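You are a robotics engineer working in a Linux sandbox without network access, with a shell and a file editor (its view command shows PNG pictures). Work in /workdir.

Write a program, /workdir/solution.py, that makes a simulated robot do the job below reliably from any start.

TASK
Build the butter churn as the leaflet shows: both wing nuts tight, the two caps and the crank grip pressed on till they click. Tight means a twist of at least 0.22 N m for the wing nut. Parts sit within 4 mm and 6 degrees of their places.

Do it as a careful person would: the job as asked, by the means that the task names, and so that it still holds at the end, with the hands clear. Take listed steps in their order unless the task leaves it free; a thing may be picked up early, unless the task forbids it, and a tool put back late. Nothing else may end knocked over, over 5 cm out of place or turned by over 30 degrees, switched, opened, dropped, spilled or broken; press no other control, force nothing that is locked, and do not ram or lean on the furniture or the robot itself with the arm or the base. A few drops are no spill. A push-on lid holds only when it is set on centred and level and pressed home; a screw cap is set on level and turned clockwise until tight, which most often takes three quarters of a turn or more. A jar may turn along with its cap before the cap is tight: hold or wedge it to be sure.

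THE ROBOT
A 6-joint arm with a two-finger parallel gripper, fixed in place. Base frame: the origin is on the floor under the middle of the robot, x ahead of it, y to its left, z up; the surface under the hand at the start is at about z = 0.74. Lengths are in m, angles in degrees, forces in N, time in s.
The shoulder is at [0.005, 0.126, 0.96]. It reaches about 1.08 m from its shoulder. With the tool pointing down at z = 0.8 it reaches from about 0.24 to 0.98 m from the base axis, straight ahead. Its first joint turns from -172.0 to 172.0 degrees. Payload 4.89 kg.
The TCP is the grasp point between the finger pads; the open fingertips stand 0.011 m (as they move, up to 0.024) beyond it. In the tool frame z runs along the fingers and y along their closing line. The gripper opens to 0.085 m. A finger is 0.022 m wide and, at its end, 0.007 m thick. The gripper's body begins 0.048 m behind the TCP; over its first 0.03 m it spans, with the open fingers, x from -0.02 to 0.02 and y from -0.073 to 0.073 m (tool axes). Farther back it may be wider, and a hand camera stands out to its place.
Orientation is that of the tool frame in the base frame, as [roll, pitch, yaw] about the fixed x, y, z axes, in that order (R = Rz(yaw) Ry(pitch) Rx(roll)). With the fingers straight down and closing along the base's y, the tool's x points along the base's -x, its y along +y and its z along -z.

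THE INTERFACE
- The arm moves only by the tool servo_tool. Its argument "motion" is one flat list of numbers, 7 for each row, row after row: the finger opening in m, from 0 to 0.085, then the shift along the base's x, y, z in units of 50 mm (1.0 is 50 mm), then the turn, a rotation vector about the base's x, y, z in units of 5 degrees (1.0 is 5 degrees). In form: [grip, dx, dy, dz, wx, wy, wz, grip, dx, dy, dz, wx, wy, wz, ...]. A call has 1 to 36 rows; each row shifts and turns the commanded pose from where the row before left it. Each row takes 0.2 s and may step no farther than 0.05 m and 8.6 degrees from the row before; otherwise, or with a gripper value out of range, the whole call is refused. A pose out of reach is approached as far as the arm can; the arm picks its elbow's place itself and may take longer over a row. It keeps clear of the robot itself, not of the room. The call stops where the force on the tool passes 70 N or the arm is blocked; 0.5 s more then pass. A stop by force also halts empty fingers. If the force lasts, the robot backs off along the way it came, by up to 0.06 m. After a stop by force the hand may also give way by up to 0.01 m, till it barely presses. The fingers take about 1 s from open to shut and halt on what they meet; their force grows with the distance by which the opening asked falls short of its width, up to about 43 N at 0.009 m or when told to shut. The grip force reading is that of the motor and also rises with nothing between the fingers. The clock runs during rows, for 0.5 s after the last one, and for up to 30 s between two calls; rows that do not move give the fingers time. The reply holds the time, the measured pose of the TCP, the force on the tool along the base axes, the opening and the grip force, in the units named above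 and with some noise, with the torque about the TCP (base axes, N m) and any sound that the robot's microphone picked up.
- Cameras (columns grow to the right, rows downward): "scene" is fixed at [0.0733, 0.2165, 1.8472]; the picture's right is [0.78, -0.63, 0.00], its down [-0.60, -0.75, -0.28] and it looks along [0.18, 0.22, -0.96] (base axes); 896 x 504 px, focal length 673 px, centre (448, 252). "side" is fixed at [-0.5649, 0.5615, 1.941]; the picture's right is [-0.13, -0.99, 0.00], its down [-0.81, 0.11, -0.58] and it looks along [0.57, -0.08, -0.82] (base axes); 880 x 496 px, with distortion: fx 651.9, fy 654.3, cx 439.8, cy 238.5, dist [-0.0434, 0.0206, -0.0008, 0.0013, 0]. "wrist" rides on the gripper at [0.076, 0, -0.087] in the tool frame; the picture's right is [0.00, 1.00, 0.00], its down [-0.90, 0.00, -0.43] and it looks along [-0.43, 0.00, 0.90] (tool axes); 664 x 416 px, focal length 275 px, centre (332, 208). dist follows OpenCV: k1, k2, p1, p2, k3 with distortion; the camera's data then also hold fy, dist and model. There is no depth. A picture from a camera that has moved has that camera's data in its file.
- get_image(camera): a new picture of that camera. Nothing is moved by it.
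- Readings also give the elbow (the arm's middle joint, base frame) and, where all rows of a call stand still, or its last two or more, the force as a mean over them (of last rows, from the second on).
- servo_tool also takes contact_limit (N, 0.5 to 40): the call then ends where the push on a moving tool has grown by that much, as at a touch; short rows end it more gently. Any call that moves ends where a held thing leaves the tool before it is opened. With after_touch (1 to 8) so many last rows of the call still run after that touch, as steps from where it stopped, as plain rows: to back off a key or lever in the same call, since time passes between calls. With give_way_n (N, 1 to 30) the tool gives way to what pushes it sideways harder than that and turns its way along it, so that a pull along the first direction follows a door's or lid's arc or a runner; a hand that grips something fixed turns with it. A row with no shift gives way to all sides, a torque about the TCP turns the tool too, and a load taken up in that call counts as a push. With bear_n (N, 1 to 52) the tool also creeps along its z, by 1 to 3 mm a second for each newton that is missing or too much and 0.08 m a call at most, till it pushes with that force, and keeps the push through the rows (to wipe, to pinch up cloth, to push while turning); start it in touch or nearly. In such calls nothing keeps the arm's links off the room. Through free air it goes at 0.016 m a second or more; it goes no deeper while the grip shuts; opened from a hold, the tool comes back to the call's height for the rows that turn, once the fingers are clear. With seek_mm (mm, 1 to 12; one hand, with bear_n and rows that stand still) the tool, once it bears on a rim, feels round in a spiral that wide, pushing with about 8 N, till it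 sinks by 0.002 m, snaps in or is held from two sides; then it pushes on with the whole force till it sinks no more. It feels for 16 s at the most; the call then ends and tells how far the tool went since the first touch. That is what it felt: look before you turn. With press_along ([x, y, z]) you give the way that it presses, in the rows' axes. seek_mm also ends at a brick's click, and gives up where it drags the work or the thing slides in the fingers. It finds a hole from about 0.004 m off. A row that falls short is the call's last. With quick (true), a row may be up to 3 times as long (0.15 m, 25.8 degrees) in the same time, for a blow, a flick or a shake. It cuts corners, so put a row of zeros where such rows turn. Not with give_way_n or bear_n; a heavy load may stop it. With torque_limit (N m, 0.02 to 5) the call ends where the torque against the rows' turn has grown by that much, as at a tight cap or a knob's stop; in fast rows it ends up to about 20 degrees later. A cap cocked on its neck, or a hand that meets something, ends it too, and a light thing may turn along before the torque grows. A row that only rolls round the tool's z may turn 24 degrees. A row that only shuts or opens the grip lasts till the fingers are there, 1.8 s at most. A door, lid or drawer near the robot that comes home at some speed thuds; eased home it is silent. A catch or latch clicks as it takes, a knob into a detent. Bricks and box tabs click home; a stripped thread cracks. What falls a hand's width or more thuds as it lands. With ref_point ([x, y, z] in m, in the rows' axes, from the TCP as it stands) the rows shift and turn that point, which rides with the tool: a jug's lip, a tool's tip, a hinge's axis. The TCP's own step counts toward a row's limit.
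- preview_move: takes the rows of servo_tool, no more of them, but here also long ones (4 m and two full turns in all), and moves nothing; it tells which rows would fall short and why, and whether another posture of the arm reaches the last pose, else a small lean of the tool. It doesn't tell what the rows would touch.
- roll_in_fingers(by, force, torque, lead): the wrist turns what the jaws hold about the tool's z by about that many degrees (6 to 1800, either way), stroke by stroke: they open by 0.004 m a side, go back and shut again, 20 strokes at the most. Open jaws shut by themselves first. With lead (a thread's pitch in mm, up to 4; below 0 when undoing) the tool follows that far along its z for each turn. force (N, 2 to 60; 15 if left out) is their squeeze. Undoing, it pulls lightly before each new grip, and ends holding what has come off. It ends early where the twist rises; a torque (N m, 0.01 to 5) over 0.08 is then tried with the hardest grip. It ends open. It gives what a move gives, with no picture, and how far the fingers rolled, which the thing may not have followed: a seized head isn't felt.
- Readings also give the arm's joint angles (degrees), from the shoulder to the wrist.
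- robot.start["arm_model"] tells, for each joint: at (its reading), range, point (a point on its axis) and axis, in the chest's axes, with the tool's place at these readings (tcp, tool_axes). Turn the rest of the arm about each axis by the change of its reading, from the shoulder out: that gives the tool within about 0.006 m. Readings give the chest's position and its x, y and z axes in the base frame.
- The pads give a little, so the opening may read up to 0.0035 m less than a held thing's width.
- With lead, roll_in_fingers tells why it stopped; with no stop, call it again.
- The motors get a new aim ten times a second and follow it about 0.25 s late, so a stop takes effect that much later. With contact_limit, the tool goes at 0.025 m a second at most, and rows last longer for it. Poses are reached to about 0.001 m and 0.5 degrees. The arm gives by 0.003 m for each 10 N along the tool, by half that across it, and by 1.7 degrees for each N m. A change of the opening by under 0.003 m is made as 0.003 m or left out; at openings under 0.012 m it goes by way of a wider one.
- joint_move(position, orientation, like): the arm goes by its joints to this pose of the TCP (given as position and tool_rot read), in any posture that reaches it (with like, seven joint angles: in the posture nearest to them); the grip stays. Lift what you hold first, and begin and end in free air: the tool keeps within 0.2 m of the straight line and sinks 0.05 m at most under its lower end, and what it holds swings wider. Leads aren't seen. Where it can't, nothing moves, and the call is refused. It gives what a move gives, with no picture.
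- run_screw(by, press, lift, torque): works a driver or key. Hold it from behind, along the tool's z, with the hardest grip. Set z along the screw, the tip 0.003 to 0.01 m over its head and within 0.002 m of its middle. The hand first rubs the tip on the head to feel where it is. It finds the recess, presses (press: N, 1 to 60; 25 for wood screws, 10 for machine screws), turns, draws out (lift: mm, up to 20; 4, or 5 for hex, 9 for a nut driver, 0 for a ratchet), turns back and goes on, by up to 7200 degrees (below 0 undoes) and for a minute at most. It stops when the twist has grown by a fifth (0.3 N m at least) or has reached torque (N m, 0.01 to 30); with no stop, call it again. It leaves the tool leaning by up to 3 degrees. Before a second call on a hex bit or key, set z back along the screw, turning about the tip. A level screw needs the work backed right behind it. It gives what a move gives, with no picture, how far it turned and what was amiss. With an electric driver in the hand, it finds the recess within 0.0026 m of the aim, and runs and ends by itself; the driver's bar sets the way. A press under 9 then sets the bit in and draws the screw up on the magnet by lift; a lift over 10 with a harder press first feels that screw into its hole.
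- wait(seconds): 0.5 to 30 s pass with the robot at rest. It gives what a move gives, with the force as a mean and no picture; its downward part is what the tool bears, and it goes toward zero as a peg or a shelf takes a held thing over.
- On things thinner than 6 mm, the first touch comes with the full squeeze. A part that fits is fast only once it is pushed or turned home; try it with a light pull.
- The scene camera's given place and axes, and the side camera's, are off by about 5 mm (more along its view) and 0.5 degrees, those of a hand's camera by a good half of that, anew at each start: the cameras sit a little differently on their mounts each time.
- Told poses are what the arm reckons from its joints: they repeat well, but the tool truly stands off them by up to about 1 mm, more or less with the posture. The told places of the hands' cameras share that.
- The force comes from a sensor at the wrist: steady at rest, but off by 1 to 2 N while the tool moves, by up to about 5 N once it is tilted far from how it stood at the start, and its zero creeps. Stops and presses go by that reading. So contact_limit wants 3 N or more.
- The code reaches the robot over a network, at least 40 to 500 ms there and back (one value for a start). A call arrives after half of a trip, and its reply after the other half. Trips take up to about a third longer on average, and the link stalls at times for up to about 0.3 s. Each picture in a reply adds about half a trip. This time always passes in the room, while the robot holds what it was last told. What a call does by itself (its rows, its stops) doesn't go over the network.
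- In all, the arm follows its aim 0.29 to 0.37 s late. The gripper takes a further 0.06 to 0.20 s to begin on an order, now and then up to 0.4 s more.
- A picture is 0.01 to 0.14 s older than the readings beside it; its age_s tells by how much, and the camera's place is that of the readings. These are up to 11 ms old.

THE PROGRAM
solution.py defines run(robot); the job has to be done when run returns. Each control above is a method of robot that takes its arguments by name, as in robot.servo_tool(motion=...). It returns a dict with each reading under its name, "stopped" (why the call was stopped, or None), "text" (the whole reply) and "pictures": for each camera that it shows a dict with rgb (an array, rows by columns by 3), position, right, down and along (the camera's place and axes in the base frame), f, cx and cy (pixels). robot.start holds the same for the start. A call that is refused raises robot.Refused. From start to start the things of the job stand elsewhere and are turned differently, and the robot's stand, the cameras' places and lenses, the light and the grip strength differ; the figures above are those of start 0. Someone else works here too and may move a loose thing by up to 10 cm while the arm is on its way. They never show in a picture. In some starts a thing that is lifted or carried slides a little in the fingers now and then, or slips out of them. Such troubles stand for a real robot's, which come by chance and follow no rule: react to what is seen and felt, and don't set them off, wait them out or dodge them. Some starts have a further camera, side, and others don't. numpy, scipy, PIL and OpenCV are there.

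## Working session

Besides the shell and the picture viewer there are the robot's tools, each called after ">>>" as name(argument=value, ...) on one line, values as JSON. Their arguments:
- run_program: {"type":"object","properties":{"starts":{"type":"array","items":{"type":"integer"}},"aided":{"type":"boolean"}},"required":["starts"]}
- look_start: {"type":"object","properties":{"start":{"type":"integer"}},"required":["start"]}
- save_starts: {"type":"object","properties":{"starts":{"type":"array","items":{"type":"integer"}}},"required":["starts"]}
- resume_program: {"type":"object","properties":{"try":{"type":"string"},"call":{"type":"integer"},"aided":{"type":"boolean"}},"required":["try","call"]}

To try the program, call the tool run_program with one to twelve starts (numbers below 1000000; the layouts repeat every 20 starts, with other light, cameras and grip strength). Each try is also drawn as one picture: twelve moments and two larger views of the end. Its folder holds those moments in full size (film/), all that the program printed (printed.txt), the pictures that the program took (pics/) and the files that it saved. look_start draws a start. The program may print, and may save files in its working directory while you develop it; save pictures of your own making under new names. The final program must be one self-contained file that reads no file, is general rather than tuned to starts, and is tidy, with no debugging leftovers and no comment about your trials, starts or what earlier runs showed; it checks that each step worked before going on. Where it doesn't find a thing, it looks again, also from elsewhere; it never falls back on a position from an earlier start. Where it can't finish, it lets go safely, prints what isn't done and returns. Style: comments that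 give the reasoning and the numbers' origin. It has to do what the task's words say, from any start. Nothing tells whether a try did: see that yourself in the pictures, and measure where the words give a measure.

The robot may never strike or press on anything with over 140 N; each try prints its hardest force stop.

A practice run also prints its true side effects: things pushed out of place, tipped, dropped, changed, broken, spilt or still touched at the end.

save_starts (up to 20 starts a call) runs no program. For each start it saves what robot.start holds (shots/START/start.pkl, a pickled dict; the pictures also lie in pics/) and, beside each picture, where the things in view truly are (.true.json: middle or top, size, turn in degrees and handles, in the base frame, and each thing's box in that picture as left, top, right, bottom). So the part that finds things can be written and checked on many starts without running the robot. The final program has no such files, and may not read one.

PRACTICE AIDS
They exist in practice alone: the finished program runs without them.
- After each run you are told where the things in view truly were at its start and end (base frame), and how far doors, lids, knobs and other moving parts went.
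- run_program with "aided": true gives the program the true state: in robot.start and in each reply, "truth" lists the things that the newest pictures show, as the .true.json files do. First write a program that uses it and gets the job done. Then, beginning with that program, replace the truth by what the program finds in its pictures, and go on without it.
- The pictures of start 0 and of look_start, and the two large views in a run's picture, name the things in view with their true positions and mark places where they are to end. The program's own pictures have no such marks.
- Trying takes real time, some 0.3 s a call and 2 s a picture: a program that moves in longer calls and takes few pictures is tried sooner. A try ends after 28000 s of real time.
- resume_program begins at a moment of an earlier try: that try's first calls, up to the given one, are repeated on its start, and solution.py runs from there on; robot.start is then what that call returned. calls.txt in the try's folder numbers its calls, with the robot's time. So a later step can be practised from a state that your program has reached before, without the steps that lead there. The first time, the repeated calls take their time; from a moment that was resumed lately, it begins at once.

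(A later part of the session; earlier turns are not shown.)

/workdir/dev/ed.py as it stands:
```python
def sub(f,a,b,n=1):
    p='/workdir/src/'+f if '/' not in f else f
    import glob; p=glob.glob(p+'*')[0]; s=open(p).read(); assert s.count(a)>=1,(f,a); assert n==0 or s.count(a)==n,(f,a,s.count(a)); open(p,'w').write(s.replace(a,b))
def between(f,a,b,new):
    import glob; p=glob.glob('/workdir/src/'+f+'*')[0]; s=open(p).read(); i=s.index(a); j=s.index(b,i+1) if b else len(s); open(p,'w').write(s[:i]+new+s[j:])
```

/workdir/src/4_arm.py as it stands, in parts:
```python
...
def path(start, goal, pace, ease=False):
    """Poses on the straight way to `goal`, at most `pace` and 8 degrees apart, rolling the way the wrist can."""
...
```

>>> run_program(starts=[1,3,4,5,6,8,9,10,11,12,13,14])

```text
start 1: the program ran to its end; ended at 114 s after 35 calls; force stops 0; side effects: ch pad is still touched; picture: runs/023_start1/film.png
truly, at the start (base frame, m): churn stand middle [0.343, 0.44, 0.83], turned -44.0 degrees; rubber seat middle [0.248, 0.658, 0.754], turned -42.0 degrees; churn pot middle [0.133, 0.757, 0.796], turned -42.0 degrees; square shaft middle [0.136, 0.483, 0.83], turned -42.0 degrees; wooden dasher middle [0.084, 0.544, 0.754], turned -42.0 degrees; wooden dasher middle [0.172, 0.581, 0.754], turned -42.0 degrees; wooden spacer middle [0.41, 0.19, 0.754], turned -40.0 degrees; splash lid middle [0.023, 0.641, 0.754], turned -42.0 degrees; churn bridge middle [0.74, 0.284, 0.776], turned 59.0 degrees; flanged bush middle [0.452, 0.24, 0.75], turned -40.0 degrees; small gear middle [0.464, 0.145, 0.756], turned -40.0 degrees; thrust washer middle [0.506, 0.195, 0.754], turned -40.0 degrees; crank wheel middle [0.577, 0.07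, 0.761], turned -40.0 degrees; wing nut middle [0.504, 0.294, 0.753], turned 30.0 degrees; wing nut middle [0.558, 0.262, 0.753], turned 30.0 degrees; shaft cap middle [0.559, 0.17, 0.751], turned -40.0 degrees
truly, at the end (base frame, m): churn stand middle [0.343, 0.44, 0.83], turned -44.0 degrees; rubber seat middle [0.342, 0.439, 0.786], turned -111.0 degrees; churn pot middle [0.133, 0.757, 0.796], turned -42.0 degrees; square shaft middle [0.136, 0.483, 0.83], turned -42.0 degrees; wooden dasher middle [0.084, 0.544, 0.754], turned -42.0 degrees; wooden dasher middle [0.172, 0.581, 0.754], turned -42.0 degrees; wooden spacer middle [0.41, 0.19, 0.754], turned -40.0 degrees; splash lid middle [0.023, 0.641, 0.754], turned -42.0 degrees; churn bridge middle [0.74, 0.284, 0.776], turned 59.0 degrees; flanged bush middle [0.452, 0.24, 0.75], turned -40.0 degrees; small gear middle [0.464, 0.145, 0.756], turned -40.0 degrees; thrust washer middle [0.506, 0.195, 0.754], turned -40.0 degrees; crank wheel middle [0.577, 0.07, 0.761], turned -40.0 degrees; wing nut middle [0.504, 0.294, 0.753], turned 30.0 degrees; wing nut middle [0.558, 0.262, 0.753], turned 30.0 degrees; shaft cap middle [0.559, 0.17, 0.751], turned -40.0 degrees
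  self.lower(step)
    ~~~~~~~~~~^^^^^^
  File "solution.py", line 1086, in lower
    for target in [way @ arm.aim for way in ways] + [goal] * (down <= -33):
                                                    ~~~~~~~^~~~~~~~~~~~~~~
TypeError: can't multiply sequence by non-int of type 'numpy.bool'

start 3: the program ran to its end; ended at 112 s after 35 calls; force stops 0; side effects: ch pad is still touched; picture: runs/023_start3/film.png
truly, at the start (base frame, m): churn stand middle [0.474, 0.486, 0.83], turned -49.0 degrees; rubber seat middle [0.397, 0.726, 0.754], turned -43.0 degrees; churn pot middle [0.254, 0.824, 0.796], turned 136.0 degrees; square shaft middle [0.281, 0.553, 0.83], turned -43.0 degrees; wooden dasher middle [0.23, 0.616, 0.754], turned -43.0 degrees; wooden dasher middle [0.319, 0.651, 0.754], turned -43.0 degrees; wooden spacer middle [0.557, 0.317, 0.754], turned -52.0 degrees; splash lid middle [0.171, 0.713, 0.754], turned -43.0 degrees; churn bridge middle [0.855, 0.362, 0.777], turned 142.0 degrees; flanged bush middle [0.609, 0.357, 0.75], turned -52.0 degrees; small gear middle [0.6, 0.262, 0.756], turned -52.0 degrees; thrust washer middle [0.652, 0.302, 0.754], turned -52.0 degrees; crank wheel middle [0.695, 0.164, 0.761], turned -52.0 degrees; wing nut middle [0.671, 0.399, 0.753], turned 18.0 degrees; wing nut middle [0.717, 0.356, 0.753], turned 18.0 degrees; shaft cap middle [0.698, 0.266, 0.751], turned -52.0 degrees
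truly, at the end (base frame, m): churn stand middle [0.474, 0.486, 0.83], turned -49.0 degrees; rubber seat middle [0.473, 0.485, 0.786], turned -116.0 degrees; churn pot middle [0.254, 0.824, 0.796], turned 136.0 degrees; square shaft middle [0.281, 0.553, 0.83], turned -43.0 degrees; wooden dasher middle [0.23, 0.616, 0.754], turned -43.0 degrees; wooden dasher middle [0.319, 0.651, 0.754], turned -43.0 degrees; wooden spacer middle [0.557, 0.317, 0.754], turned -52.0 degrees; splash lid middle [0.171, 0.713, 0.754], turned -43.0 degrees; churn bridge middle [0.855, 0.362, 0.777], turned 142.0 degrees; flanged bush middle [0.609, 0.357, 0.75], turned -52.0 degrees; small gear middle [0.6, 0.262, 0.756], turned -52.0 degrees; thrust washer middle [0.652, 0.302, 0.754], turned -52.0 degrees; crank wheel middle [0.695, 0.164, 0.761], turned -52.0 degrees; wing nut middle [0.671, 0.399, 0.753], turned 18.0 degrees; wing nut middle [0.717, 0.356, 0.753], turned 18.0 degrees; shaft cap middle [0.698, 0.266, 0.751], turned -52.0 degrees
  self.lower(step)
    ~~~~~~~~~~^^^^^^
  File "solution.py", line 1086, in lower
    for target in [way @ arm.aim for way in ways] + [goal] * (down <= -33):
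                                                    ~~~~~~~^~~~~~~~~~~~~~~
TypeError: can't multiply sequence by non-int of type 'numpy.bool'

start 4: the program ran to its end; ended at 195 s after 76 calls; force stops 1, the hardest at 70 N; side effects: none; picture: runs/023_start4/film.png
truly, at the start (base frame, m): churn stand middle [0.457, 0.466, 0.83], turned -49.0 degrees; rubber seat middle [0.373, 0.73, 0.754], turned -37.0 degrees; churn pot middle [0.249, 0.818, 0.796], turned -37.0 degrees; square shaft middle [0.277, 0.546, 0.83], turned -37.0 degrees; wooden dasher middle [0.219, 0.602, 0.754], turned -37.0 degrees; wooden dasher middle [0.304, 0.647, 0.754], turned -37.0 degrees; wooden spacer middle [0.548, 0.235, 0.754], turned -45.0 degrees; splash lid middle [0.15, 0.693, 0.754], turned -37.0 degrees; churn bridge middle [0.779, 0.303, 0.777], turned -45.0 degrees; flanged bush middle [0.594, 0.281, 0.75], turned -45.0 degrees; small gear middle [0.598, 0.186, 0.756], turned -45.0 degrees; thrust washer middle [0.644, 0.232, 0.754], turned -45.0 degrees; crank wheel middle [0.703, 0.101, 0.761], turned -45.0 degrees; wing nut middle [0.651, 0.331, 0.753], turned 25.0 degrees; wing nut middle [0.702, 0.294, 0.753], turned 25.0 degrees; shaft cap middle [0.695, 0.202, 0.751], turned -45.0 degrees
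truly, at the end (base frame, m): churn stand middle [0.457, 0.466, 0.83], turned -49.0 degrees; rubber seat middle [0.377, 0.727, 0.755], turned -40.0 degrees; churn pot middle [0.249, 0.818, 0.796], turned -37.0 degrees; square shaft middle [0.277, 0.546, 0.83], turned -37.0 degrees; wooden dasher middle [0.219, 0.602, 0.754], turned -37.0 degrees; wooden dasher middle [0.304, 0.647, 0.754], turned -37.0 degrees; wooden spacer middle [0.548, 0.235, 0.754], turned -45.0 degrees; splash lid middle [0.15, 0.693, 0.754], turned -37.0 degrees; churn bridge middle [0.779, 0.303, 0.777], turned -45.0 degrees; flanged bush middle [0.594, 0.281, 0.75], turned -45.0 degrees; small gear middle [0.598, 0.186, 0.756], turned -45.0 degrees; thrust washer middle [0.644, 0.232, 0.754], turned -45.0 degrees; crank wheel middle [0.703, 0.101, 0.761], turned -45.0 degrees; wing nut middle [0.651, 0.331, 0.753], turned 25.0 degrees; wing nut middle [0.702, 0.294, 0.753], turned 25.0 degrees; shaft cap middle [0.695, 0.202, 0.751], turned -45.0 degrees
The rubber seat: a move was cut short (stopped in row 6: the held thing left the tool; the commanded pose is now the measured one).
The rubber seat: the arm fell short of its aim.
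The rubber seat: the arm fell short of its aim.
The rubber seat: a move was cut short (stopped in row 13: the force on the tool passed its limit at 70 N (the readings are from after the stop); the commanded pose is now the measured one).
The rubber seat: the arm fell short of its aim.
Given up: the arm fell short of its aim. Not built in: rubber seat, pot, shaft, dasher, spacer, dasher, splash lid, bridge, thrust washer, flanged bush, wing nut, wing nut, small gear, crank wheel, black cap, yellow cap, crank grip.

start 5: the program ran to its end; ended at 101 s after 37 calls; force stops 0; side effects: ch pad is still touched; picture: runs/023_start5/film.png
truly, at the start (base frame, m): churn stand middle [0.439, 0.519, 0.83], turned -29.0 degrees; rubber seat middle [0.332, 0.738, 0.754], turned -42.0 degrees; churn pot middle [0.215, 0.866, 0.796], turned -43.0 degrees; square shaft middle [0.22, 0.563, 0.83], turned -42.0 degrees; wooden dasher middle [0.167, 0.624, 0.754], turned -42.0 degrees; wooden dasher middle [0.255, 0.662, 0.754], turned -42.0 degrees; wooden spacer middle [0.49, 0.279, 0.754], turned -52.0 degrees; splash lid middle [0.106, 0.721, 0.754], turned -42.0 degrees; churn bridge middle [0.8, 0.362, 0.773], turned 144.0 degrees; flanged bush middle [0.541, 0.319, 0.75], turned -52.0 degrees; small gear middle [0.533, 0.224, 0.756], turned -52.0 degrees; thrust washer middle [0.585, 0.264, 0.754], turned -52.0 degrees; crank wheel middle [0.628, 0.127, 0.761], turned -52.0 degrees; wing nut middle [0.604, 0.362, 0.753], turned 18.0 degrees; wing nut middle [0.65, 0.319, 0.753], turned 18.0 degrees; shaft cap middle [0.632, 0.229, 0.751], turned -52.0 degrees
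truly, at the end (base frame, m): churn stand middle [0.439, 0.519, 0.83], turned -29.0 degrees; rubber seat middle [0.439, 0.518, 0.786], turned -96.0 degrees; churn pot middle [0.215, 0.866, 0.796], turned -43.0 degrees; square shaft middle [0.22, 0.563, 0.83], turned -42.0 degrees; wooden dasher middle [0.167, 0.624, 0.754], turned -42.0 degrees; wooden dasher middle [0.255, 0.662, 0.754], turned -42.0 degrees; wooden spacer middle [0.49, 0.279, 0.754], turned -52.0 degrees; splash lid middle [0.106, 0.721, 0.754], turned -42.0 degrees; churn bridge middle [0.8, 0.362, 0.773], turned 144.0 degrees; flanged bush middle [0.541, 0.319, 0.75], turned -52.0 degrees; small gear middle [0.533, 0.224, 0.756], turned -52.0 degrees; thrust washer middle [0.585, 0.264, 0.754], turned -52.0 degrees; crank wheel middle [0.628, 0.127, 0.761], turned -52.0 degrees; wing nut middle [0.604, 0.362, 0.753], turned 18.0 degrees; wing nut middle [0.65, 0.319, 0.753], turned 18.0 degrees; shaft cap middle [0.632, 0.229, 0.751], turned -52.0 degrees
  self.lower(step)
    ~~~~~~~~~~^^^^^^
  File "solution.py", line 1086, in lower
    for target in [way @ arm.aim for way in ways] + [goal] * (down <= -33):
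                                                    ~~~~~~~^~~~~~~~~~~~~~~
TypeError: can't multiply sequence by non-int of type 'numpy.bool'

start 6: the program ran to its end; ended at 113 s after 35 calls; force stops 0; side effects: ch pad is still touched; picture: runs/023_start6/film.png
truly, at the start (base frame, m): churn stand middle [0.448, 0.403, 0.83], turned -49.0 degrees; rubber seat middle [0.356, 0.617, 0.754], turned -45.0 degrees; churn pot middle [0.258, 0.728, 0.796], turned -9.0 degrees; square shaft middle [0.235, 0.448, 0.83], turned -45.0 degrees; wooden dasher middle [0.186, 0.511, 0.754], turned -45.0 degrees; wooden dasher middle [0.276, 0.544, 0.754], turned -45.0 degrees; wooden spacer middle [0.546, 0.161, 0.754], turned -39.0 degrees; splash lid middle [0.129, 0.61, 0.754], turned -45.0 degrees; churn bridge middle [0.769, 0.251, 0.777], turned -39.0 degrees; flanged bush middle [0.587, 0.211, 0.75], turned -39.0 degrees; small gear middle [0.6, 0.116, 0.756], turned -39.0 degrees; thrust washer middle [0.641, 0.167, 0.754], turned -39.0 degrees; crank wheel middle [0.714, 0.042, 0.761], turned -39.0 degrees; wing nut middle [0.639, 0.266, 0.753], turned 31.0 degrees; wing nut middle [0.693, 0.234, 0.753], turned 31.0 degrees; shaft cap middle [0.695, 0.142, 0.751], turned -39.0 degrees
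truly, at the end (base frame, m): churn stand middle [0.448, 0.403, 0.83], turned -49.0 degrees; rubber seat middle [0.448, 0.402, 0.786], turned -120.0 degrees; churn pot middle [0.258, 0.728, 0.796], turned -9.0 degrees; square shaft middle [0.235, 0.448, 0.83], turned -45.0 degrees; wooden dasher middle [0.186, 0.511, 0.754], turned -45.0 degrees; wooden dasher middle [0.276, 0.544, 0.754], turned -45.0 degrees; wooden spacer middle [0.546, 0.161, 0.754], turned -39.0 degrees; splash lid middle [0.129, 0.61, 0.754], turned -45.0 degrees; churn bridge middle [0.769, 0.251, 0.777], turned -39.0 degrees; flanged bush middle [0.587, 0.211, 0.75], turned -39.0 degrees; small gear middle [0.6, 0.116, 0.756], turned -39.0 degrees; thrust washer middle [0.641, 0.167, 0.754], turned -39.0 degrees; crank wheel middle [0.714, 0.042, 0.761], turned -39.0 degrees; wing nut middle [0.639, 0.266, 0.753], turned 31.0 degrees; wing nut middle [0.693, 0.234, 0.753], turned 31.0 degrees; shaft cap middle [0.695, 0.142, 0.751], turned -39.0 degrees
  self.lower(step)
    ~~~~~~~~~~^^^^^^
  File "solution.py", line 1086, in lower
    for target in [way @ arm.aim for way in ways] + [goal] * (down <= -33):
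                                                    ~~~~~~~^~~~~~~~~~~~~~~
TypeError: can't multiply sequence by non-int of type 'numpy.bool'

start 8: the program ran to its end; ended at 114 s after 35 calls; force stops 0; side effects: ch pad is still touched; picture: runs/023_start8/film.png
truly, at the start (base frame, m): churn stand middle [0.278, 0.528, 0.83], turned -50.0 degrees; rubber seat middle [0.214, 0.759, 0.754], turned -45.0 degrees; churn pot middle [0.095, 0.878, 0.796], turned 180.0 degrees; square shaft middle [0.094, 0.589, 0.83], turned -45.0 degrees; wooden dasher middle [0.045, 0.653, 0.754], turned -45.0 degrees; wooden dasher middle [0.134, 0.686, 0.754], turned -45.0 degrees; wooden spacer middle [0.395, 0.275, 0.754], turned -38.0 degrees; splash lid middle [-0.012, 0.752, 0.754], turned -45.0 degrees; churn bridge middle [0.657, 0.428, 0.777], turned 122.0 degrees; flanged bush middle [0.434, 0.326, 0.75], turned -38.0 degrees; small gear middle [0.45, 0.232, 0.756], turned -38.0 degrees; thrust washer middle [0.49, 0.284, 0.754], turned -38.0 degrees; crank wheel middle [0.566, 0.161, 0.761], turned -38.0 degrees; wing nut middle [0.484, 0.383, 0.753], turned 32.0 degrees; wing nut middle [0.539, 0.353, 0.753], turned 32.0 degrees; shaft cap middle [0.544, 0.261, 0.751], turned -38.0 degrees
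truly, at the end (base frame, m): churn stand middle [0.278, 0.528, 0.83], turned -50.0 degrees; rubber seat middle [0.277, 0.528, 0.786], turned -135.0 degrees; churn pot middle [0.095, 0.878, 0.796], turned 180.0 degrees; square shaft middle [0.094, 0.589, 0.83], turned -45.0 degrees; wooden dasher middle [0.045, 0.653, 0.754], turned -45.0 degrees; wooden dasher middle [0.134, 0.686, 0.754], turned -45.0 degrees; wooden spacer middle [0.395, 0.275, 0.754], turned -38.0 degrees; splash lid middle [-0.012, 0.752, 0.754], turned -45.0 degrees; churn bridge middle [0.657, 0.428, 0.777], turned 122.0 degrees; flanged bush middle [0.434, 0.326, 0.75], turned -38.0 degrees; small gear middle [0.45, 0.232, 0.756], turned -38.0 degrees; thrust washer middle [0.49, 0.284, 0.754], turned -38.0 degrees; crank wheel middle [0.566, 0.161, 0.761], turned -38.0 degrees; wing nut middle [0.484, 0.383, 0.753], turned 32.0 degrees; wing nut middle [0.539, 0.353, 0.753], turned 32.0 degrees; shaft cap middle [0.544, 0.261, 0.751], turned -38.0 degrees
  self.lower(step)
    ~~~~~~~~~~^^^^^^
  File "solution.py", line 1086, in lower
    for target in [way @ arm.aim for way in ways] + [goal] * (down <= -33):
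                                                    ~~~~~~~^~~~~~~~~~~~~~~
TypeError: can't multiply sequence by non-int of type 'numpy.bool'

start 9: the program ran to its end; ended at 102 s after 35 calls; force stops 0; side effects: ch pad is still touched; picture: runs/023_start9/film.png
truly, at the start (base frame, m): churn stand middle [0.445, 0.439, 0.83], turned -38.0 degrees; rubber seat middle [0.35, 0.701, 0.754], turned -41.0 degrees; churn pot middle [0.237, 0.789, 0.796], turned -56.0 degrees; square shaft middle [0.242, 0.523, 0.83], turned -41.0 degrees; wooden dasher middle [0.188, 0.583, 0.754], turned -41.0 degrees; wooden dasher middle [0.276, 0.623, 0.754], turned -41.0 degrees; wooden spacer middle [0.499, 0.234, 0.754], turned -45.0 degrees; splash lid middle [0.125, 0.678, 0.754], turned -41.0 degrees; churn bridge middle [0.791, 0.292, 0.777], turned -39.0 degrees; flanged bush middle [0.545, 0.28, 0.75], turned -45.0 degrees; small gear middle [0.548, 0.185, 0.756], turned -45.0 degrees; thrust washer middle [0.594, 0.231, 0.754], turned -45.0 degrees; crank wheel middle [0.654, 0.1, 0.761], turned -45.0 degrees; wing nut middle [0.602, 0.33, 0.753], turned 25.0 degrees; wing nut middle [0.652, 0.293, 0.753], turned 25.0 degrees; shaft cap middle [0.645, 0.201, 0.751], turned -45.0 degrees
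truly, at the end (base frame, m): churn stand middle [0.445, 0.439, 0.83], turned -38.0 degrees; rubber seat middle [0.445, 0.438, 0.786], turned -104.0 degrees; churn pot middle [0.237, 0.789, 0.796], turned -56.0 degrees; square shaft middle [0.242, 0.523, 0.83], turned -41.0 degrees; wooden dasher middle [0.188, 0.583, 0.754], turned -41.0 degrees; wooden dasher middle [0.276, 0.623, 0.754], turned -41.0 degrees; wooden spacer middle [0.499, 0.234, 0.754], turned -45.0 degrees; splash lid middle [0.125, 0.678, 0.754], turned -41.0 degrees; churn bridge middle [0.791, 0.292, 0.777], turned -39.0 degrees; flanged bush middle [0.545, 0.28, 0.75], turned -45.0 degrees; small gear middle [0.548, 0.185, 0.756], turned -45.0 degrees; thrust washer middle [0.594, 0.231, 0.754], turned -45.0 degrees; crank wheel middle [0.654, 0.1, 0.761], turned -45.0 degrees; wing nut middle [0.602, 0.33, 0.753], turned 25.0 degrees; wing nut middle [0.652, 0.293, 0.753], turned 25.0 degrees; shaft cap middle [0.645, 0.201, 0.751], turned -45.0 degrees
  self.lower(step)
    ~~~~~~~~~~^^^^^^
  File "solution.py", line 1086, in lower
    for target in [way @ arm.aim for way in ways] + [goal] * (down <= -33):
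                                                    ~~~~~~~^~~~~~~~~~~~~~~
TypeError: can't multiply sequence by non-int of type 'numpy.bool'

start 10: the program ran to its end; ended at 22 s after 8 calls; force stops 0; side effects: none; picture: runs/023_start10/film.png
truly, at the start (base frame, m): churn stand middle [0.407, 0.358, 0.83], turned -35.0 degrees; rubber seat middle [0.32, 0.582, 0.754], turned -45.0 degrees; churn pot middle [0.209, 0.686, 0.796], turned -45.0 degrees; square shaft middle [0.2, 0.412, 0.83], turned -45.0 degrees; wooden dasher middle [0.151, 0.476, 0.754], turned -45.0 degrees; wooden dasher middle [0.24, 0.509, 0.754], turned -45.0 degrees; wooden spacer middle [0.489, 0.112, 0.754], turned -40.0 degrees; splash lid middle [0.094, 0.575, 0.754], turned -45.0 degrees; churn bridge middle [0.781, 0.21, 0.777], turned 142.0 degrees; flanged bush middle [0.531, 0.161, 0.75], turned -40.0 degrees; small gear middle [0.543, 0.066, 0.756], turned -40.0 degrees; thrust washer middle [0.585, 0.116, 0.754], turned -40.0 degrees; crank wheel middle [0.655, -0.01, 0.761], turned -40.0 degrees; wing nut middle [0.584, 0.215, 0.753], turned 30.0 degrees; wing nut middle [0.637, 0.183, 0.753], turned 30.0 degrees; shaft cap middle [0.638, 0.09, 0.751], turned -40.0 degrees
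truly, at the end (base frame, m): churn stand middle [0.407, 0.358, 0.83], turned -35.0 degrees; rubber seat middle [0.32, 0.582, 0.754], turned -45.0 degrees; churn pot middle [0.209, 0.686, 0.796], turned -45.0 degrees; square shaft middle [0.2, 0.412, 0.83], turned -45.0 degrees; wooden dasher middle [0.151, 0.476, 0.754], turned -45.0 degrees; wooden dasher middle [0.24, 0.509, 0.754], turned -45.0 degrees; wooden spacer middle [0.489, 0.112, 0.754], turned -40.0 degrees; splash lid middle [0.094, 0.575, 0.754], turned -45.0 degrees; churn bridge middle [0.781, 0.21, 0.777], turned 142.0 degrees; flanged bush middle [0.531, 0.161, 0.75], turned -40.0 degrees; small gear middle [0.543, 0.066, 0.756], turned -40.0 degrees; thrust washer middle [0.585, 0.116, 0.754], turned -40.0 degrees; crank wheel middle [0.655, -0.01, 0.761], turned -40.0 degrees; wing nut middle [0.584, 0.215, 0.753], turned 30.0 degrees; wing nut middle [0.637, 0.183, 0.753], turned 30.0 degrees; shaft cap middle [0.638, 0.09, 0.751], turned -40.0 degrees
Given up: the arm fell short of its aim. Not built in: rubber seat, pot, shaft, dasher, spacer, dasher, splash lid, bridge, thrust washer, flanged bush, wing nut, wing nut, small gear, crank wheel, black cap, yellow cap, crank grip.

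start 11: the program ran to its end; ended at 106 s after 35 calls; force stops 0; side effects: ch pad is still touched; picture: runs/023_start11/film.png
truly, at the start (base frame, m): churn stand middle [0.457, 0.49, 0.83], turned -41.0 degrees; rubber seat middle [0.375, 0.728, 0.754], turned -40.0 degrees; churn pot middle [0.256, 0.823, 0.796], turned -40.0 degrees; square shaft middle [0.269, 0.549, 0.83], turned -40.0 degrees; wooden dasher middle [0.215, 0.609, 0.754], turned -40.0 degrees; wooden dasher middle [0.301, 0.649, 0.754], turned -40.0 degrees; wooden spacer middle [0.486, 0.245, 0.754], turned -47.0 degrees; splash lid middle [0.15, 0.703, 0.754], turned -40.0 degrees; churn bridge middle [0.807, 0.338, 0.774], turned 177.0 degrees; flanged bush middle [0.534, 0.29, 0.75], turned -47.0 degrees; small gear middle [0.534, 0.194, 0.756], turned -47.0 degrees; thrust washer middle [0.582, 0.239, 0.754], turned -47.0 degrees; crank wheel middle [0.638, 0.106, 0.761], turned -47.0 degrees; wing nut middle [0.592, 0.338, 0.753], turned 23.0 degrees; wing nut middle [0.642, 0.299, 0.753], turned 23.0 degrees; shaft cap middle [0.632, 0.208, 0.751], turned -47.0 degrees
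truly, at the end (base frame, m): churn stand middle [0.457, 0.49, 0.83], turned -41.0 degrees; rubber seat middle [0.457, 0.49, 0.786], turned -107.0 degrees; churn pot middle [0.256, 0.823, 0.796], turned -40.0 degrees; square shaft middle [0.269, 0.549, 0.83], turned -40.0 degrees; wooden dasher middle [0.215, 0.609, 0.754], turned -40.0 degrees; wooden dasher middle [0.301, 0.649, 0.754], turned -40.0 degrees; wooden spacer middle [0.486, 0.245, 0.754], turned -47.0 degrees; splash lid middle [0.15, 0.703, 0.754], turned -40.0 degrees; churn bridge middle [0.807, 0.338, 0.774], turned 177.0 degrees; flanged bush middle [0.534, 0.29, 0.75], turned -47.0 degrees; small gear middle [0.534, 0.194, 0.756], turned -47.0 degrees; thrust washer middle [0.582, 0.239, 0.754], turned -47.0 degrees; crank wheel middle [0.638, 0.106, 0.761], turned -47.0 degrees; wing nut middle [0.592, 0.338, 0.753], turned 23.0 degrees; wing nut middle [0.642, 0.299, 0.753], turned 23.0 degrees; shaft cap middle [0.632, 0.208, 0.751], turned -47.0 degrees
  self.lower(step)
    ~~~~~~~~~~^^^^^^
  File "solution.py", line 1086, in lower
    for target in [way @ arm.aim for way in ways] + [goal] * (down <= -33):
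                                                    ~~~~~~~^~~~~~~~~~~~~~~
TypeError: can't multiply sequence by non-int of type 'numpy.bool'

start 12: the program ran to its end; ended at 123 s after 48 calls; force stops 0; side effects: ch pad is still touched; picture: runs/023_start12/film.png
truly, at the start (base frame, m): churn stand middle [0.35, 0.504, 0.83], turned -60.0 degrees; rubber seat middle [0.241, 0.71, 0.754], turned -45.0 degrees; churn pot middle [0.13, 0.814, 0.796], turned -45.0 degrees; square shaft middle [0.121, 0.541, 0.83], turned -45.0 degrees; wooden dasher middle [0.071, 0.604, 0.754], turned -45.0 degrees; wooden dasher middle [0.161, 0.638, 0.754], turned -45.0 degrees; wooden spacer middle [0.423, 0.236, 0.754], turned -38.0 degrees; splash lid middle [0.015, 0.703, 0.754], turned -45.0 degrees; churn bridge middle [0.752, 0.334, 0.777], turned 36.0 degrees; flanged bush middle [0.463, 0.287, 0.75], turned -38.0 degrees; small gear middle [0.478, 0.193, 0.756], turned -38.0 degrees; thrust washer middle [0.518, 0.244, 0.754], turned -38.0 degrees; crank wheel middle [0.593, 0.121, 0.761], turned -38.0 degrees; wing nut middle [0.514, 0.343, 0.753], turned 32.0 degrees; wing nut middle [0.569, 0.312, 0.753], turned 32.0 degrees; shaft cap middle [0.572, 0.22, 0.751], turned -38.0 degrees
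truly, at the end (base frame, m): churn stand middle [0.35, 0.504, 0.83], turned -60.0 degrees; rubber seat middle [0.349, 0.504, 0.786], turned -132.0 degrees; churn pot middle [0.13, 0.814, 0.796], turned -45.0 degrees; square shaft middle [0.121, 0.541, 0.83], turned -45.0 degrees; wooden dasher middle [0.071, 0.604, 0.754], turned -45.0 degrees; wooden dasher middle [0.161, 0.638, 0.754], turned -45.0 degrees; wooden spacer middle [0.423, 0.236, 0.754], turned -38.0 degrees; splash lid middle [0.015, 0.703, 0.754], turned -45.0 degrees; churn bridge middle [0.752, 0.334, 0.777], turned 36.0 degrees; flanged bush middle [0.463, 0.287, 0.75], turned -38.0 degrees; small gear middle [0.478, 0.193, 0.756], turned -38.0 degrees; thrust washer middle [0.518, 0.244, 0.754], turned -38.0 degrees; crank wheel middle [0.593, 0.121, 0.761], turned -38.0 degrees; wing nut middle [0.514, 0.343, 0.753], turned 32.0 degrees; wing nut middle [0.569, 0.312, 0.753], turned 32.0 degrees; shaft cap middle [0.572, 0.22, 0.751], turned -38.0 degrees
The rubber seat: a move was cut short (stopped in row 6: the held thing left the tool; the commanded pose is now the measured one).
  self.lower(step)
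    ~~~~~~~~~~^^^^^^
  File "solution.py", line 1086, in lower
    for target in [way @ arm.aim for way in ways] + [goal] * (down <= -33):
                                                    ~~~~~~~^~~~~~~~~~~~~~~
TypeError: can't multiply sequence by non-int of type 'numpy.bool'

start 13: the program ran to its end; ended at 97 s after 35 calls; force stops 0; side effects: ch pad is still touched; picture: runs/023_start13/film.png
truly, at the start (base frame, m): churn stand middle [0.414, 0.512, 0.83], turned -45.0 degrees; rubber seat middle [0.285, 0.688, 0.754], turned -45.0 degrees; churn pot middle [0.158, 0.79, 0.796], turned 47.0 degrees; square shaft middle [0.165, 0.518, 0.83], turned -45.0 degrees; wooden dasher middle [0.115, 0.582, 0.754], turned -45.0 degrees; wooden dasher middle [0.205, 0.615, 0.754], turned -45.0 degrees; wooden spacer middle [0.455, 0.224, 0.754], turned -40.0 degrees; splash lid middle [0.059, 0.681, 0.754], turned -45.0 degrees; churn bridge middle [0.769, 0.277, 0.777], turned -24.0 degrees; flanged bush middle [0.497, 0.274, 0.75], turned -40.0 degrees; small gear middle [0.509, 0.179, 0.756], turned -40.0 degrees; thrust washer middle [0.551, 0.228, 0.754], turned -40.0 degrees; crank wheel middle [0.621, 0.103, 0.761], turned -40.0 degrees; wing nut middle [0.549, 0.328, 0.753], turned 30.0 degrees; wing nut middle [0.603, 0.295, 0.753], turned 30.0 degrees; shaft cap middle [0.604, 0.203, 0.751], turned -40.0 degrees
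truly, at the end (base frame, m): churn stand middle [0.414, 0.512, 0.83], turned -45.0 degrees; rubber seat middle [0.413, 0.511, 0.786], turned -117.0 degrees; churn pot middle [0.158, 0.79, 0.796], turned 47.0 degrees; square shaft middle [0.165, 0.518, 0.83], turned -45.0 degrees; wooden dasher middle [0.115, 0.582, 0.754], turned -45.0 degrees; wooden dasher middle [0.205, 0.615, 0.754], turned -45.0 degrees; wooden spacer middle [0.455, 0.224, 0.754], turned -40.0 degrees; splash lid middle [0.059, 0.681, 0.754], turned -45.0 degrees; churn bridge middle [0.769, 0.277, 0.777], turned -24.0 degrees; flanged bush middle [0.497, 0.274, 0.75], turned -40.0 degrees; small gear middle [0.509, 0.179, 0.756], turned -40.0 degrees; thrust washer middle [0.551, 0.228, 0.754], turned -40.0 degrees; crank wheel middle [0.621, 0.103, 0.761], turned -40.0 degrees; wing nut middle [0.549, 0.328, 0.753], turned 30.0 degrees; wing nut middle [0.603, 0.295, 0.753], turned 30.0 degrees; shaft cap middle [0.604, 0.203, 0.751], turned -40.0 degrees
  self.lower(step)
    ~~~~~~~~~~^^^^^^
  File "solution.py", line 1086, in lower
    for target in [way @ arm.aim for way in ways] + [goal] * (down <= -33):
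                                                    ~~~~~~~^~~~~~~~~~~~~~~
TypeError: can't multiply sequence by non-int of type 'numpy.bool'

start 14: the program ran to its end; ended at 96 s after 35 calls; force stops 0; side effects: ch pad is still touched; picture: runs/023_start14/film.png
truly, at the start (base frame, m): churn stand middle [0.374, 0.592, 0.83], turned -49.0 degrees; rubber seat middle [0.244, 0.806, 0.754], turned -40.0 degrees; churn pot middle [0.125, 0.901, 0.796], turned -40.0 degrees; square shaft middle [0.139, 0.627, 0.83], turned -40.0 degrees; wooden dasher middle [0.084, 0.686, 0.754], turned -40.0 degrees; wooden dasher middle [0.171, 0.727, 0.754], turned -40.0 degrees; wooden spacer middle [0.404, 0.357, 0.754], turned -44.0 degrees; splash lid middle [0.019, 0.78, 0.754], turned -40.0 degrees; churn bridge middle [0.635, 0.428, 0.777], turned -44.0 degrees; flanged bush middle [0.45, 0.404, 0.75], turned -44.0 degrees; small gear middle [0.454, 0.308, 0.756], turned -44.0 degrees; thrust washer middle [0.5, 0.355, 0.754], turned -44.0 degrees; crank wheel middle [0.561, 0.225, 0.761], turned -44.0 degrees; wing nut middle [0.506, 0.454, 0.753], turned 26.0 degrees; wing nut middle [0.557, 0.418, 0.753], turned 26.0 degrees; shaft cap middle [0.551, 0.326, 0.751], turned -44.0 degrees
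truly, at the end (base frame, m): churn stand middle [0.374, 0.592, 0.83], turned -49.0 degrees; rubber seat middle [0.373, 0.592, 0.786], turned -114.0 degrees; churn pot middle [0.125, 0.901, 0.796], turned -40.0 degrees; square shaft middle [0.139, 0.627, 0.83], turned -40.0 degrees; wooden dasher middle [0.084, 0.686, 0.754], turned -40.0 degrees; wooden dasher middle [0.171, 0.727, 0.754], turned -40.0 degrees; wooden spacer middle [0.404, 0.357, 0.754], turned -44.0 degrees; splash lid middle [0.019, 0.78, 0.754], turned -40.0 degrees; churn bridge middle [0.635, 0.428, 0.777], turned -44.0 degrees; flanged bush middle [0.45, 0.404, 0.75], turned -44.0 degrees; small gear middle [0.454, 0.308, 0.756], turned -44.0 degrees; thrust washer middle [0.5, 0.355, 0.754], turned -44.0 degrees; crank wheel middle [0.561, 0.225, 0.761], turned -44.0 degrees; wing nut middle [0.506, 0.454, 0.753], turned 26.0 degrees; wing nut middle [0.557, 0.418, 0.753], turned 26.0 degrees; shaft cap middle [0.551, 0.326, 0.751], turned -44.0 degrees
  self.lower(step)
    ~~~~~~~~~~^^^^^^
  File "solution.py", line 1086, in lower
    for target in [way @ arm.aim for way in ways] + [goal] * (down <= -33):
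                                                    ~~~~~~~^~~~~~~~~~~~~~~
TypeError: can't multiply sequence by non-int of type 'numpy.bool'
```

```bash
cd /workdir; python3 - <<'E'
import sys; sys.path.insert(0,'dev')
from ed import *
sub('6_',"+ [goal] * (down <= -33):","+ ([goal] if down <= -33 else []):")
E
for s in 4 12 10; do echo "--- $s"; cut -c1-260 runs/023_start$s/log.txt | head -48; done; cut -c1-250 runs/023_start10/calls.txt | tail -5
```

```text
--- 4
== 0 call 21 real 446 sim clock: 42.9 clicks 0
##### rubber seat
  0 best_fit rubber seat v[10] 0.63 [372.82 731.08 752.36  -0.    -0.     0.  ] d [-0.16  0.23  0.38  0.   -0.   -0.  ]
  1 best_fit rubber seat v[10] 0.63 [372.82 731.08 752.36  -0.    -0.     0.  ] d [-0.16  0.23  0.38  0.   -0.   -0.  ]
  2 best_fit rubber seat v[10] 0.63 [372.82 731.08 752.36   0.    -0.    -0.  ] d [-0.16  0.23  0.38  0.   -0.   -0.  ]
  3 find rubber seat v[10] 0.63 [372.82 731.08 752.36  -0.    -0.     0.  ] d [-0.16  0.23  0.38  0.   -0.   -0.  ]
  4 pick rubber seat v[11] 0.58 [372.79 731.43 752.32  -0.    -0.     0.  ] d [-0.03  0.35 -0.04  0.   -0.   -0.  ]
  5 pick rubber seat v[10, 11] 0.61 [372.83 731.13 752.55  -0.    -0.     0.  ] d [ 0.01  0.05  0.19 -0.   -0.   -0.  ]
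   #27 servo {'contact_limit': 6} [410.4 709.7 777.4] yaw 60.0 F [0.6, 0.4, 0.4] T [-0.07, 0.07, 0.01] w 30.8 0.0 
   short pick -0.5 [0.42 0.02]
  6 best_fit rubber seat v[12] 0.52 [373.37 730.72 777.31   1.62  -0.62  -0.02] d [ 0.44  0.02 -0.11  1.68 -0.59  0.  ]
  7 check_hold rubber seat v[12] 0.52 [  0.19  42.53 -24.98   1.9   -0.61 -60.  ] d [ 0.24 -0.37 -0.11  1.68 -0.59  0.  ]
  8 best_fit rubber seat v[12] 0.52 [373.33 730.82 777.14   2.32  -0.69  -0.02] d [ 0.39  0.13 -0.27  2.38 -0.67  0.  ]
  9 best_fit rubber seat v[12] 0.52 [373.32 730.85 777.06   2.42  -0.64  -0.02] d [ 0.38  0.17  3.65  2.48 -0.61  0.  ]
  10 best_fit rubber seat v[12] 0.38 [373.56 730.32 774.78  -1.12  -1.11  -0.02] d [ 0.62 -0.34  6.37 -1.06 -1.09  0.  ]
  11 best_fit rubber seat v[12] 0.52 [373.32 730.85 777.09   2.37  -0.65  -0.02] d [-1.11 -2.44  1.69  2.42 -0.63  0.  ]
  12 best_fit rubber seat v[12] 0.52 [373.32 730.84 777.1    2.35  -0.68  -0.02] d [ 1.89  2.74  1.67  2.41 -0.65  0.  ]
  13 best_fit rubber seat v[12] 0.52 [373.34 730.81 777.15   2.21  -0.67   0.02] d [ 0.88  0.94 -0.34  9.2  -4.64  0.06]
  14 best_fit rubber seat v[12] 0.52 [373.33 730.83 777.13   2.42  -0.7   -0.06] d [-0.08 -0.7  -0.34 -4.45  3.32 -0.06]
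  15 check_hold rubber seat v[12] 0.52 [  0.26  42.62 -25.15   2.6   -0.68 -60.  ] d [ 0.31 -0.28 -0.27  2.38 -0.67  0.  ]
   #31 servo {} [410.1 709.4 951.6] yaw 60.0 F [0.3, -0.4, -0.2] T [0.05, 0.04, 0.0] w 5.6 0.0 ['stopped in row 6: the held thing left the tool; the commanded pose is now the measured one']
!! The rubber seat: a move was cut short (stopped in row 6: the held thing left the tool; the commanded pose is now the measured one).
  16 best_fit rubber seat v[13] 0.61 [377.03 727.52 752.61  -0.    -0.    -0.  ] d [ 4.2  -3.61  0.07 -0.   -0.   -0.  ]
  17 best_fit rubber seat v[13] 0.61 [377.03 727.52 752.61  -0.    -0.    -0.  ] d [ 4.2  -3.61  0.07 -0.   -0.   -0.  ]
  18 best_fit rubber seat v[13] 0.63 [377.09 727.46 752.66   0.    -0.    -0.  ] d [ 1.25 -0.67  0.12  0.   -0.   -0.  ]
  19 find rubber seat v[13] 0.63 [377.09 727.46 752.66   0.    -0.    -0.  ] d [ 4.25 -3.67  0.12  0.    0.   -0.  ]
  20 pick rubber seat v[14] 0.60 [377.09 727.88 752.37   0.    -0.    -0.  ] d [ 0.    0.41 -0.29  0.   -0.   -0.  ]
  21 pick rubber seat v[13, 14] 0.60 [377.11 727.51 752.71  -0.    -0.    -0.  ] d [ 0.03  0.05  0.05 -0.   -0.    0.  ]
   #40 servo {'contact_limit': 6} [414.7 706.  778.1] yaw 60.0 F [0.2, 0.6, 0.7] T [-0.08, 0.02, 0.0] w 30.8 0.1 
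   short pick 0.0 [ 0.43 -0.06]
  22 best_fit rubber seat v[15] 0.54 [377.89 726.88 777.2    1.7   -0.75  -0.05] d [ 0.28 -0.16 -0.26  1.77 -0.71  0.  ]
  23 check_hold rubber seat v[15] 0.54 [ -0.22  42.58 -25.57   1.82  -0.62 -60.  ] d [-0.   -0.32 -0.26  1.77 -0.71  0.  ]
  24 best_fit rubber seat v[15] 0.53 [377.85 726.99 776.99   2.42  -0.8   -0.05] d [ 0.23 -0.05 -0.47  2.5  -0.76  0.01]
  25 best_fit rubber seat v[15] 0.53 [377.84 727.02 776.92   2.51  -0.73  -0.05] d [ 0.22 -0.02  3.46  2.59 -0.69  0.01]
  26 best_fit rubber seat v[15] 0.40 [378.   726.65 774.12  -0.59  -0.6   -0.06] d [ 0.36 -0.38  5.66 -0.52 -0.56 -0.  ]
  27 best_fit rubber seat v[15] 0.53 [377.85 727.01 776.95   2.46  -0.75  -0.05] d [-1.27 -2.63  1.5   2.54 -0.71  0.01]
  28 best_fit rubber seat v[15] 0.53 [377.85 727.   776.96   2.46  -0.76  -0.05] d [ 1.73  2.56  1.49  2.53 -0.72  0.01]
  29 best_fit rubber seat v[15] 0.53 [377.86 726.98 777.     2.3   -0.78  -0.01] d [ 0.75  0.82 -0.56  9.3  -4.73  0.06]
  30 best_fit rubber seat v[15] 0.53 [377.85 727.   776.98   2.5   -0.81  -0.09] d [-0.28 -0.93 -0.52 -4.35  3.23 -0.06]
  31 check_hold rubber seat v[15] 0.53 [ -0.14  42.67 -25.78   2.55  -0.67 -60.  ] d [ 0.07 -0.23 -0.47  2.5  -0.76  0.  ]
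  32 best_fit rubber seat v[16] 0.57 [540.25 489.4  936.32   2.22  -0.32 -73.53] d [-0.04  0.03  0.05  0.28  0.31 -0.01]
  33 check_hold rubber seat v[16] 0.57 [ -0.26  42.6  -25.52   2.11  -0.31 -60.  ] d [-0.05  0.02  0.05  0.28  0.31 -0.01]
  34 best_fit rubber seat v[16] 0.57 [540.27 489.41 936.26   2.3   -0.12 -73.53] d [-0.03  0.04 -0.    0.36  0.51 -0.01]
  35 best_fit rubber seat v[16] 0.57 [540.29 489.42 936.19   2.33  -0.16 -73.53] d [-0.01  0.06  3.92  0.39  0.47 -0.01]
  36 best_fit rubber seat v[16] 0.46 [539.73 488.95 934.5   -2.02  -0.8  -73.5 ] d [-0.58 -0.42  7.23 -3.96 -0.17  0.02]
  37 best_fit rubber seat v[16] 0.57 [540.29 489.42 936.21   2.35  -0.2  -73.53] d [-2.92  0.76  1.94  0.41  0.43 -0.01]
  38 best_fit rubber seat v[16] 0.57 [540.28 489.41 936.22   2.31  -0.2  -73.53] d [ 2.9  -0.65  1.96  0.37  0.43 -0.01]
  39 best_fit rubber seat v[16] 0.57 [540.27 489.4  936.25   2.27  -0.2  -73.49] d [ 1.   -0.2  -0.12  7.25 -3.57  0.05]
--- 12
== 0 call 21 real 452 sim clock: 40.6 clicks 0
##### rubber seat
  0 best_fit rubber seat v[10] 0.71 [241.36 711.38 752.28   0.    -0.    -0.  ] d [-0.41 -0.42  0.09  0.   -0.   -0.  ]
  1 best_fit rubber seat v[10] 0.71 [241.36 711.38 752.28   0.    -0.    -0.  ] d [-0.41 -0.42  0.09  0.   -0.   -0.  ]
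  2 best_fit rubber seat v[10] 0.71 [241.36 711.38 752.28   0.    -0.    -0.  ] d [-0.41 -0.42  0.09  0.   -0.   -0.  ]
  3 find rubber seat v[10] 0.71 [241.36 711.38 752.28   0.    -0.    -0.  ] d [-0.41 -0.42  0.09  0.   -0.   -0.  ]
  4 pick rubber seat v[11] 0.62 [241.29 711.04 752.54   0.    -0.    -0.  ] d [-0.07 -0.34  0.25  0.   -0.   -0.  ]
  5 pick rubber seat v[10, 11] 0.66 [241.31 711.27 752.36   0.    -0.    -0.  ] d [-0.06 -0.11  0.07  0.   -0.   -0.  ]
   #27 servo {'contact_limit': 6} [278.2 689.7 777.8] yaw 60.1 F [0.2, 0.1, -0.1] T [-0.02, 0.04, 0.02] w 30.4 0.1 
   short pick 0.1 [-0.26 -0.12]
  6 best_fit rubber seat v[12] 0.59 [241.57 711.4  777.4    1.2   -0.38   0.03] d [ 0.28  0.03  0.06  1.1  -0.29  0.  ]
  7 check_hold rubber seat v[12] 0.59 [  0.52  42.67 -25.38   1.19  -0.34 -60.1 ] d [ 0.16 -0.23  0.06  1.1  -0.29 -0.  ]
  8 best_fit rubber seat v[12] 0.55 [241.57 711.4  777.36   1.38  -0.43   0.03] d [ 0.28  0.03  0.03  1.29 -0.34  0.  ]
  9 best_fit rubber seat v[12] 0.56 [241.56 711.44 777.3    1.4   -0.38   0.03] d [ 0.26  0.07  3.96  1.3  -0.29  0.  ]
  10 best_fit rubber seat v[12] 0.52 [242.08 710.53 775.77  -2.84  -1.36   0.04] d [ 0.78 -0.84  7.44 -2.94 -1.27  0.  ]
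  11 best_fit rubber seat v[12] 0.56 [241.56 711.44 777.32   1.38  -0.39   0.03] d [-1.22 -2.53  1.98  1.28 -0.3   0.  ]
  12 best_fit rubber seat v[12] 0.56 [241.56 711.42 777.34   1.37  -0.41   0.03] d [ 1.77  2.65  2.01  1.28 -0.33  0.  ]
  13 best_fit rubber seat v[12] 0.58 [241.56 711.44 777.35   1.3   -0.39   0.06] d [ 0.79  0.97 -0.02  8.14 -4.3   0.03]
  14 best_fit rubber seat v[12] 0.56 [241.56 711.42 777.36   1.39  -0.49   0.01] d [-0.24 -0.85 -0.1  -5.64  3.59 -0.02]
  15 check_hold rubber seat v[12] 0.58 [  0.54  42.7  -25.43   1.29  -0.36 -60.08] d [ 0.19 -0.2   0.01  1.21 -0.31  0.02]
   #31 servo {} [278.4 689.4 957.1] yaw 60.1 F [0.2, -0.4, -0.2] T [0.05, 0.04, -0.01] w 5.3 0.1 ['stopped in row 6: the held thing left the tool; the commanded pose is now the measured one']
!! The rubber seat: a move was cut short (stopped in row 6: the held thing left the tool; the commanded pose is now the measured one).
  16 best_fit rubber seat v[13] 0.72 [247.31 709.27 752.27   0.    -0.    -0.  ] d [ 6.   -2.   -0.09  0.   -0.   -0.  ]
  17 best_fit rubber seat v[13] 0.72 [247.31 709.27 752.27   0.    -0.    -0.  ] d [ 6.   -2.   -0.09  0.   -0.   -0.  ]
  18 best_fit rubber seat v[13] 0.73 [247.32 709.27 752.27   0.    -0.    -0.  ] d [ 0.01  1.   -0.08  0.   -0.   -0.  ]
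  19 find rubber seat v[13] 0.72 [247.31 709.27 752.27   0.    -0.    -0.  ] d [ 6.   -2.   -0.09  0.   -0.   -0.  ]
  20 pick rubber seat v[14] 0.62 [247.13 709.29 752.2    0.    -0.    -0.  ] d [-0.18  0.02 -0.07  0.   -0.   -0.  ]
  21 pick rubber seat v[13, 14] 0.68 [247.22 709.26 752.25   0.    -0.    -0.  ] d [-0.09 -0.01 -0.02  0.   -0.   -0.  ]
   #40 servo {'contact_limit': 6} [284.1 688.  778. ] yaw 60.1 F [0.2, 0.7, 0.1] T [-0.11, 0.02, 0.02] w 31.2 0.2 
   short pick 0.4 [-0.27  0.19]
  22 best_fit rubber seat v[15] 0.59 [247.08 710.05 777.     0.81   0.02   0.04] d [ 0.42  0.61  0.16  0.72  0.1  -0.  ]
  23 check_hold rubber seat v[15] 0.59 [  0.83  42.83 -25.48   0.81   0.05 -60.1 ] d [ 0.74 -0.07  0.16  0.72  0.1  -0.  ]
  24 best_fit rubber seat v[15] 0.56 [247.08 710.07 776.91   0.95   0.09   0.04] d [ 0.42  0.63  0.08  0.86  0.17 -0.  ]
  25 best_fit rubber seat v[15] 0.56 [247.07 710.1  776.86   0.98   0.14   0.04] d [ 0.41  0.66  4.02  0.89  0.22 -0.  ]
  26 best_fit rubber seat v[15] 0.52 [247.6  709.14 775.41  -3.2   -0.96   0.04] d [ 0.94 -0.3   7.58 -3.29 -0.88  0.  ]
  27 best_fit rubber seat v[15] 0.57 [247.07 710.1  776.88   0.95   0.11   0.04] d [-1.08 -1.94  2.05  0.87  0.19 -0.  ]
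  28 best_fit rubber seat v[15] 0.56 [247.07 710.09 776.89   0.96   0.1    0.04] d [ 1.91  3.25  2.06  0.87  0.18 -0.  ]
  29 best_fit rubber seat v[15] 0.57 [247.08 710.08 776.92   0.9    0.13   0.08] d [ 0.96  1.56  0.02  7.74 -3.78  0.04]
  30 best_fit rubber seat v[15] 0.56 [247.08 710.08 776.91   0.96   0.06   0.  ] d [-0.11 -0.28 -0.01 -6.06  4.13 -0.04]
  31 check_hold rubber seat v[15] 0.56 [  0.85  42.85 -25.57   0.94   0.12 -60.1 ] d [ 0.76 -0.05  0.08  0.86  0.17 -0.  ]
  32 best_fit rubber seat v[16] 0.59 [438.91 511.29 935.4    0.55   0.48 -85.14] d [-0.09 -0.01  0.1  -0.3   0.33 -0.  ]
  33 check_hold rubber seat v[16] 0.59 [  0.76  42.79 -25.38   0.51   0.38 -60.1 ] d [-0.07 -0.05  0.1  -0.3   0.33 -0.  ]
  34 best_fit rubber seat v[16] 0.58 [438.87 511.28 935.43   0.46   0.55 -85.14] d [-0.13 -0.02  0.13 -0.38  0.39 -0.  ]
  35 best_fit rubber seat v[16] 0.58 [438.88 511.28 935.4    0.5    0.56 -85.14] d [-0.11 -0.03  4.1  -0.35  0.4  -0.  ]
  36 best_fit rubber seat v[16] 0.54 [438.15 510.72 933.69  -3.28  -0.41 -85.14] d [-0.85 -0.6   7.4  -4.13 -0.57  0.01]
  37 best_fit rubber seat v[16] 0.58 [438.88 511.28 935.41   0.49   0.54 -85.14] d [-2.83  1.24  2.11 -0.35  0.38 -0.  ]
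  38 best_fit rubber seat v[16] 0.58 [438.86 511.28 935.43   0.46   0.56 -85.14] d [ 2.59 -1.3   2.13 -0.38  0.4  -0.  ]
  39 best_fit rubber seat v[16] 0.58 [438.85 511.28 935.44   0.42   0.58 -85.13] d [ 0.8  -0.47  0.19  6.51 -3.57  0.03]
--- 10
   #6 servo {} [ 164.1  371.  1025. ] yaw 54.5 F [0.8, -0.5, -0.4] T [0.08, 0.13, 0.0] w 85.2 0.0 ["out of reach, approached as far as the arm can: row 11 (row 11: the arm would meet the robot's body; short by 0.005 m and 0.0 degrees)"]
   #7 servo {} [ 164.5  370.9 1024.9] yaw 54.5 F [0.4, -0.4, -0.6] T [0.07, 0.07, 0.0] w 85.2 0.0 ["out of reach, approached as far as the arm can: row 1 (row 1: the arm would meet the robot's body; short by 0.007 m and 0.0 degrees)"]
!! Given up: the arm fell short of its aim. Not built in: rubber seat, pot, shaft, dasher, spacer, dasher, splash lid, bridge, thrust washer, flanged bush, wing nut, wing nut, small gear, crank wheel, black cap, yellow cap, crank grip.
== end call 8 real 33 sim clock: 22.1 clicks 0
4 8.9 s servo_tool
5 9.1 s get_image
6 19.6 s servo_tool
7 20.7 s servo_tool
8 22.1 s servo_tool
```

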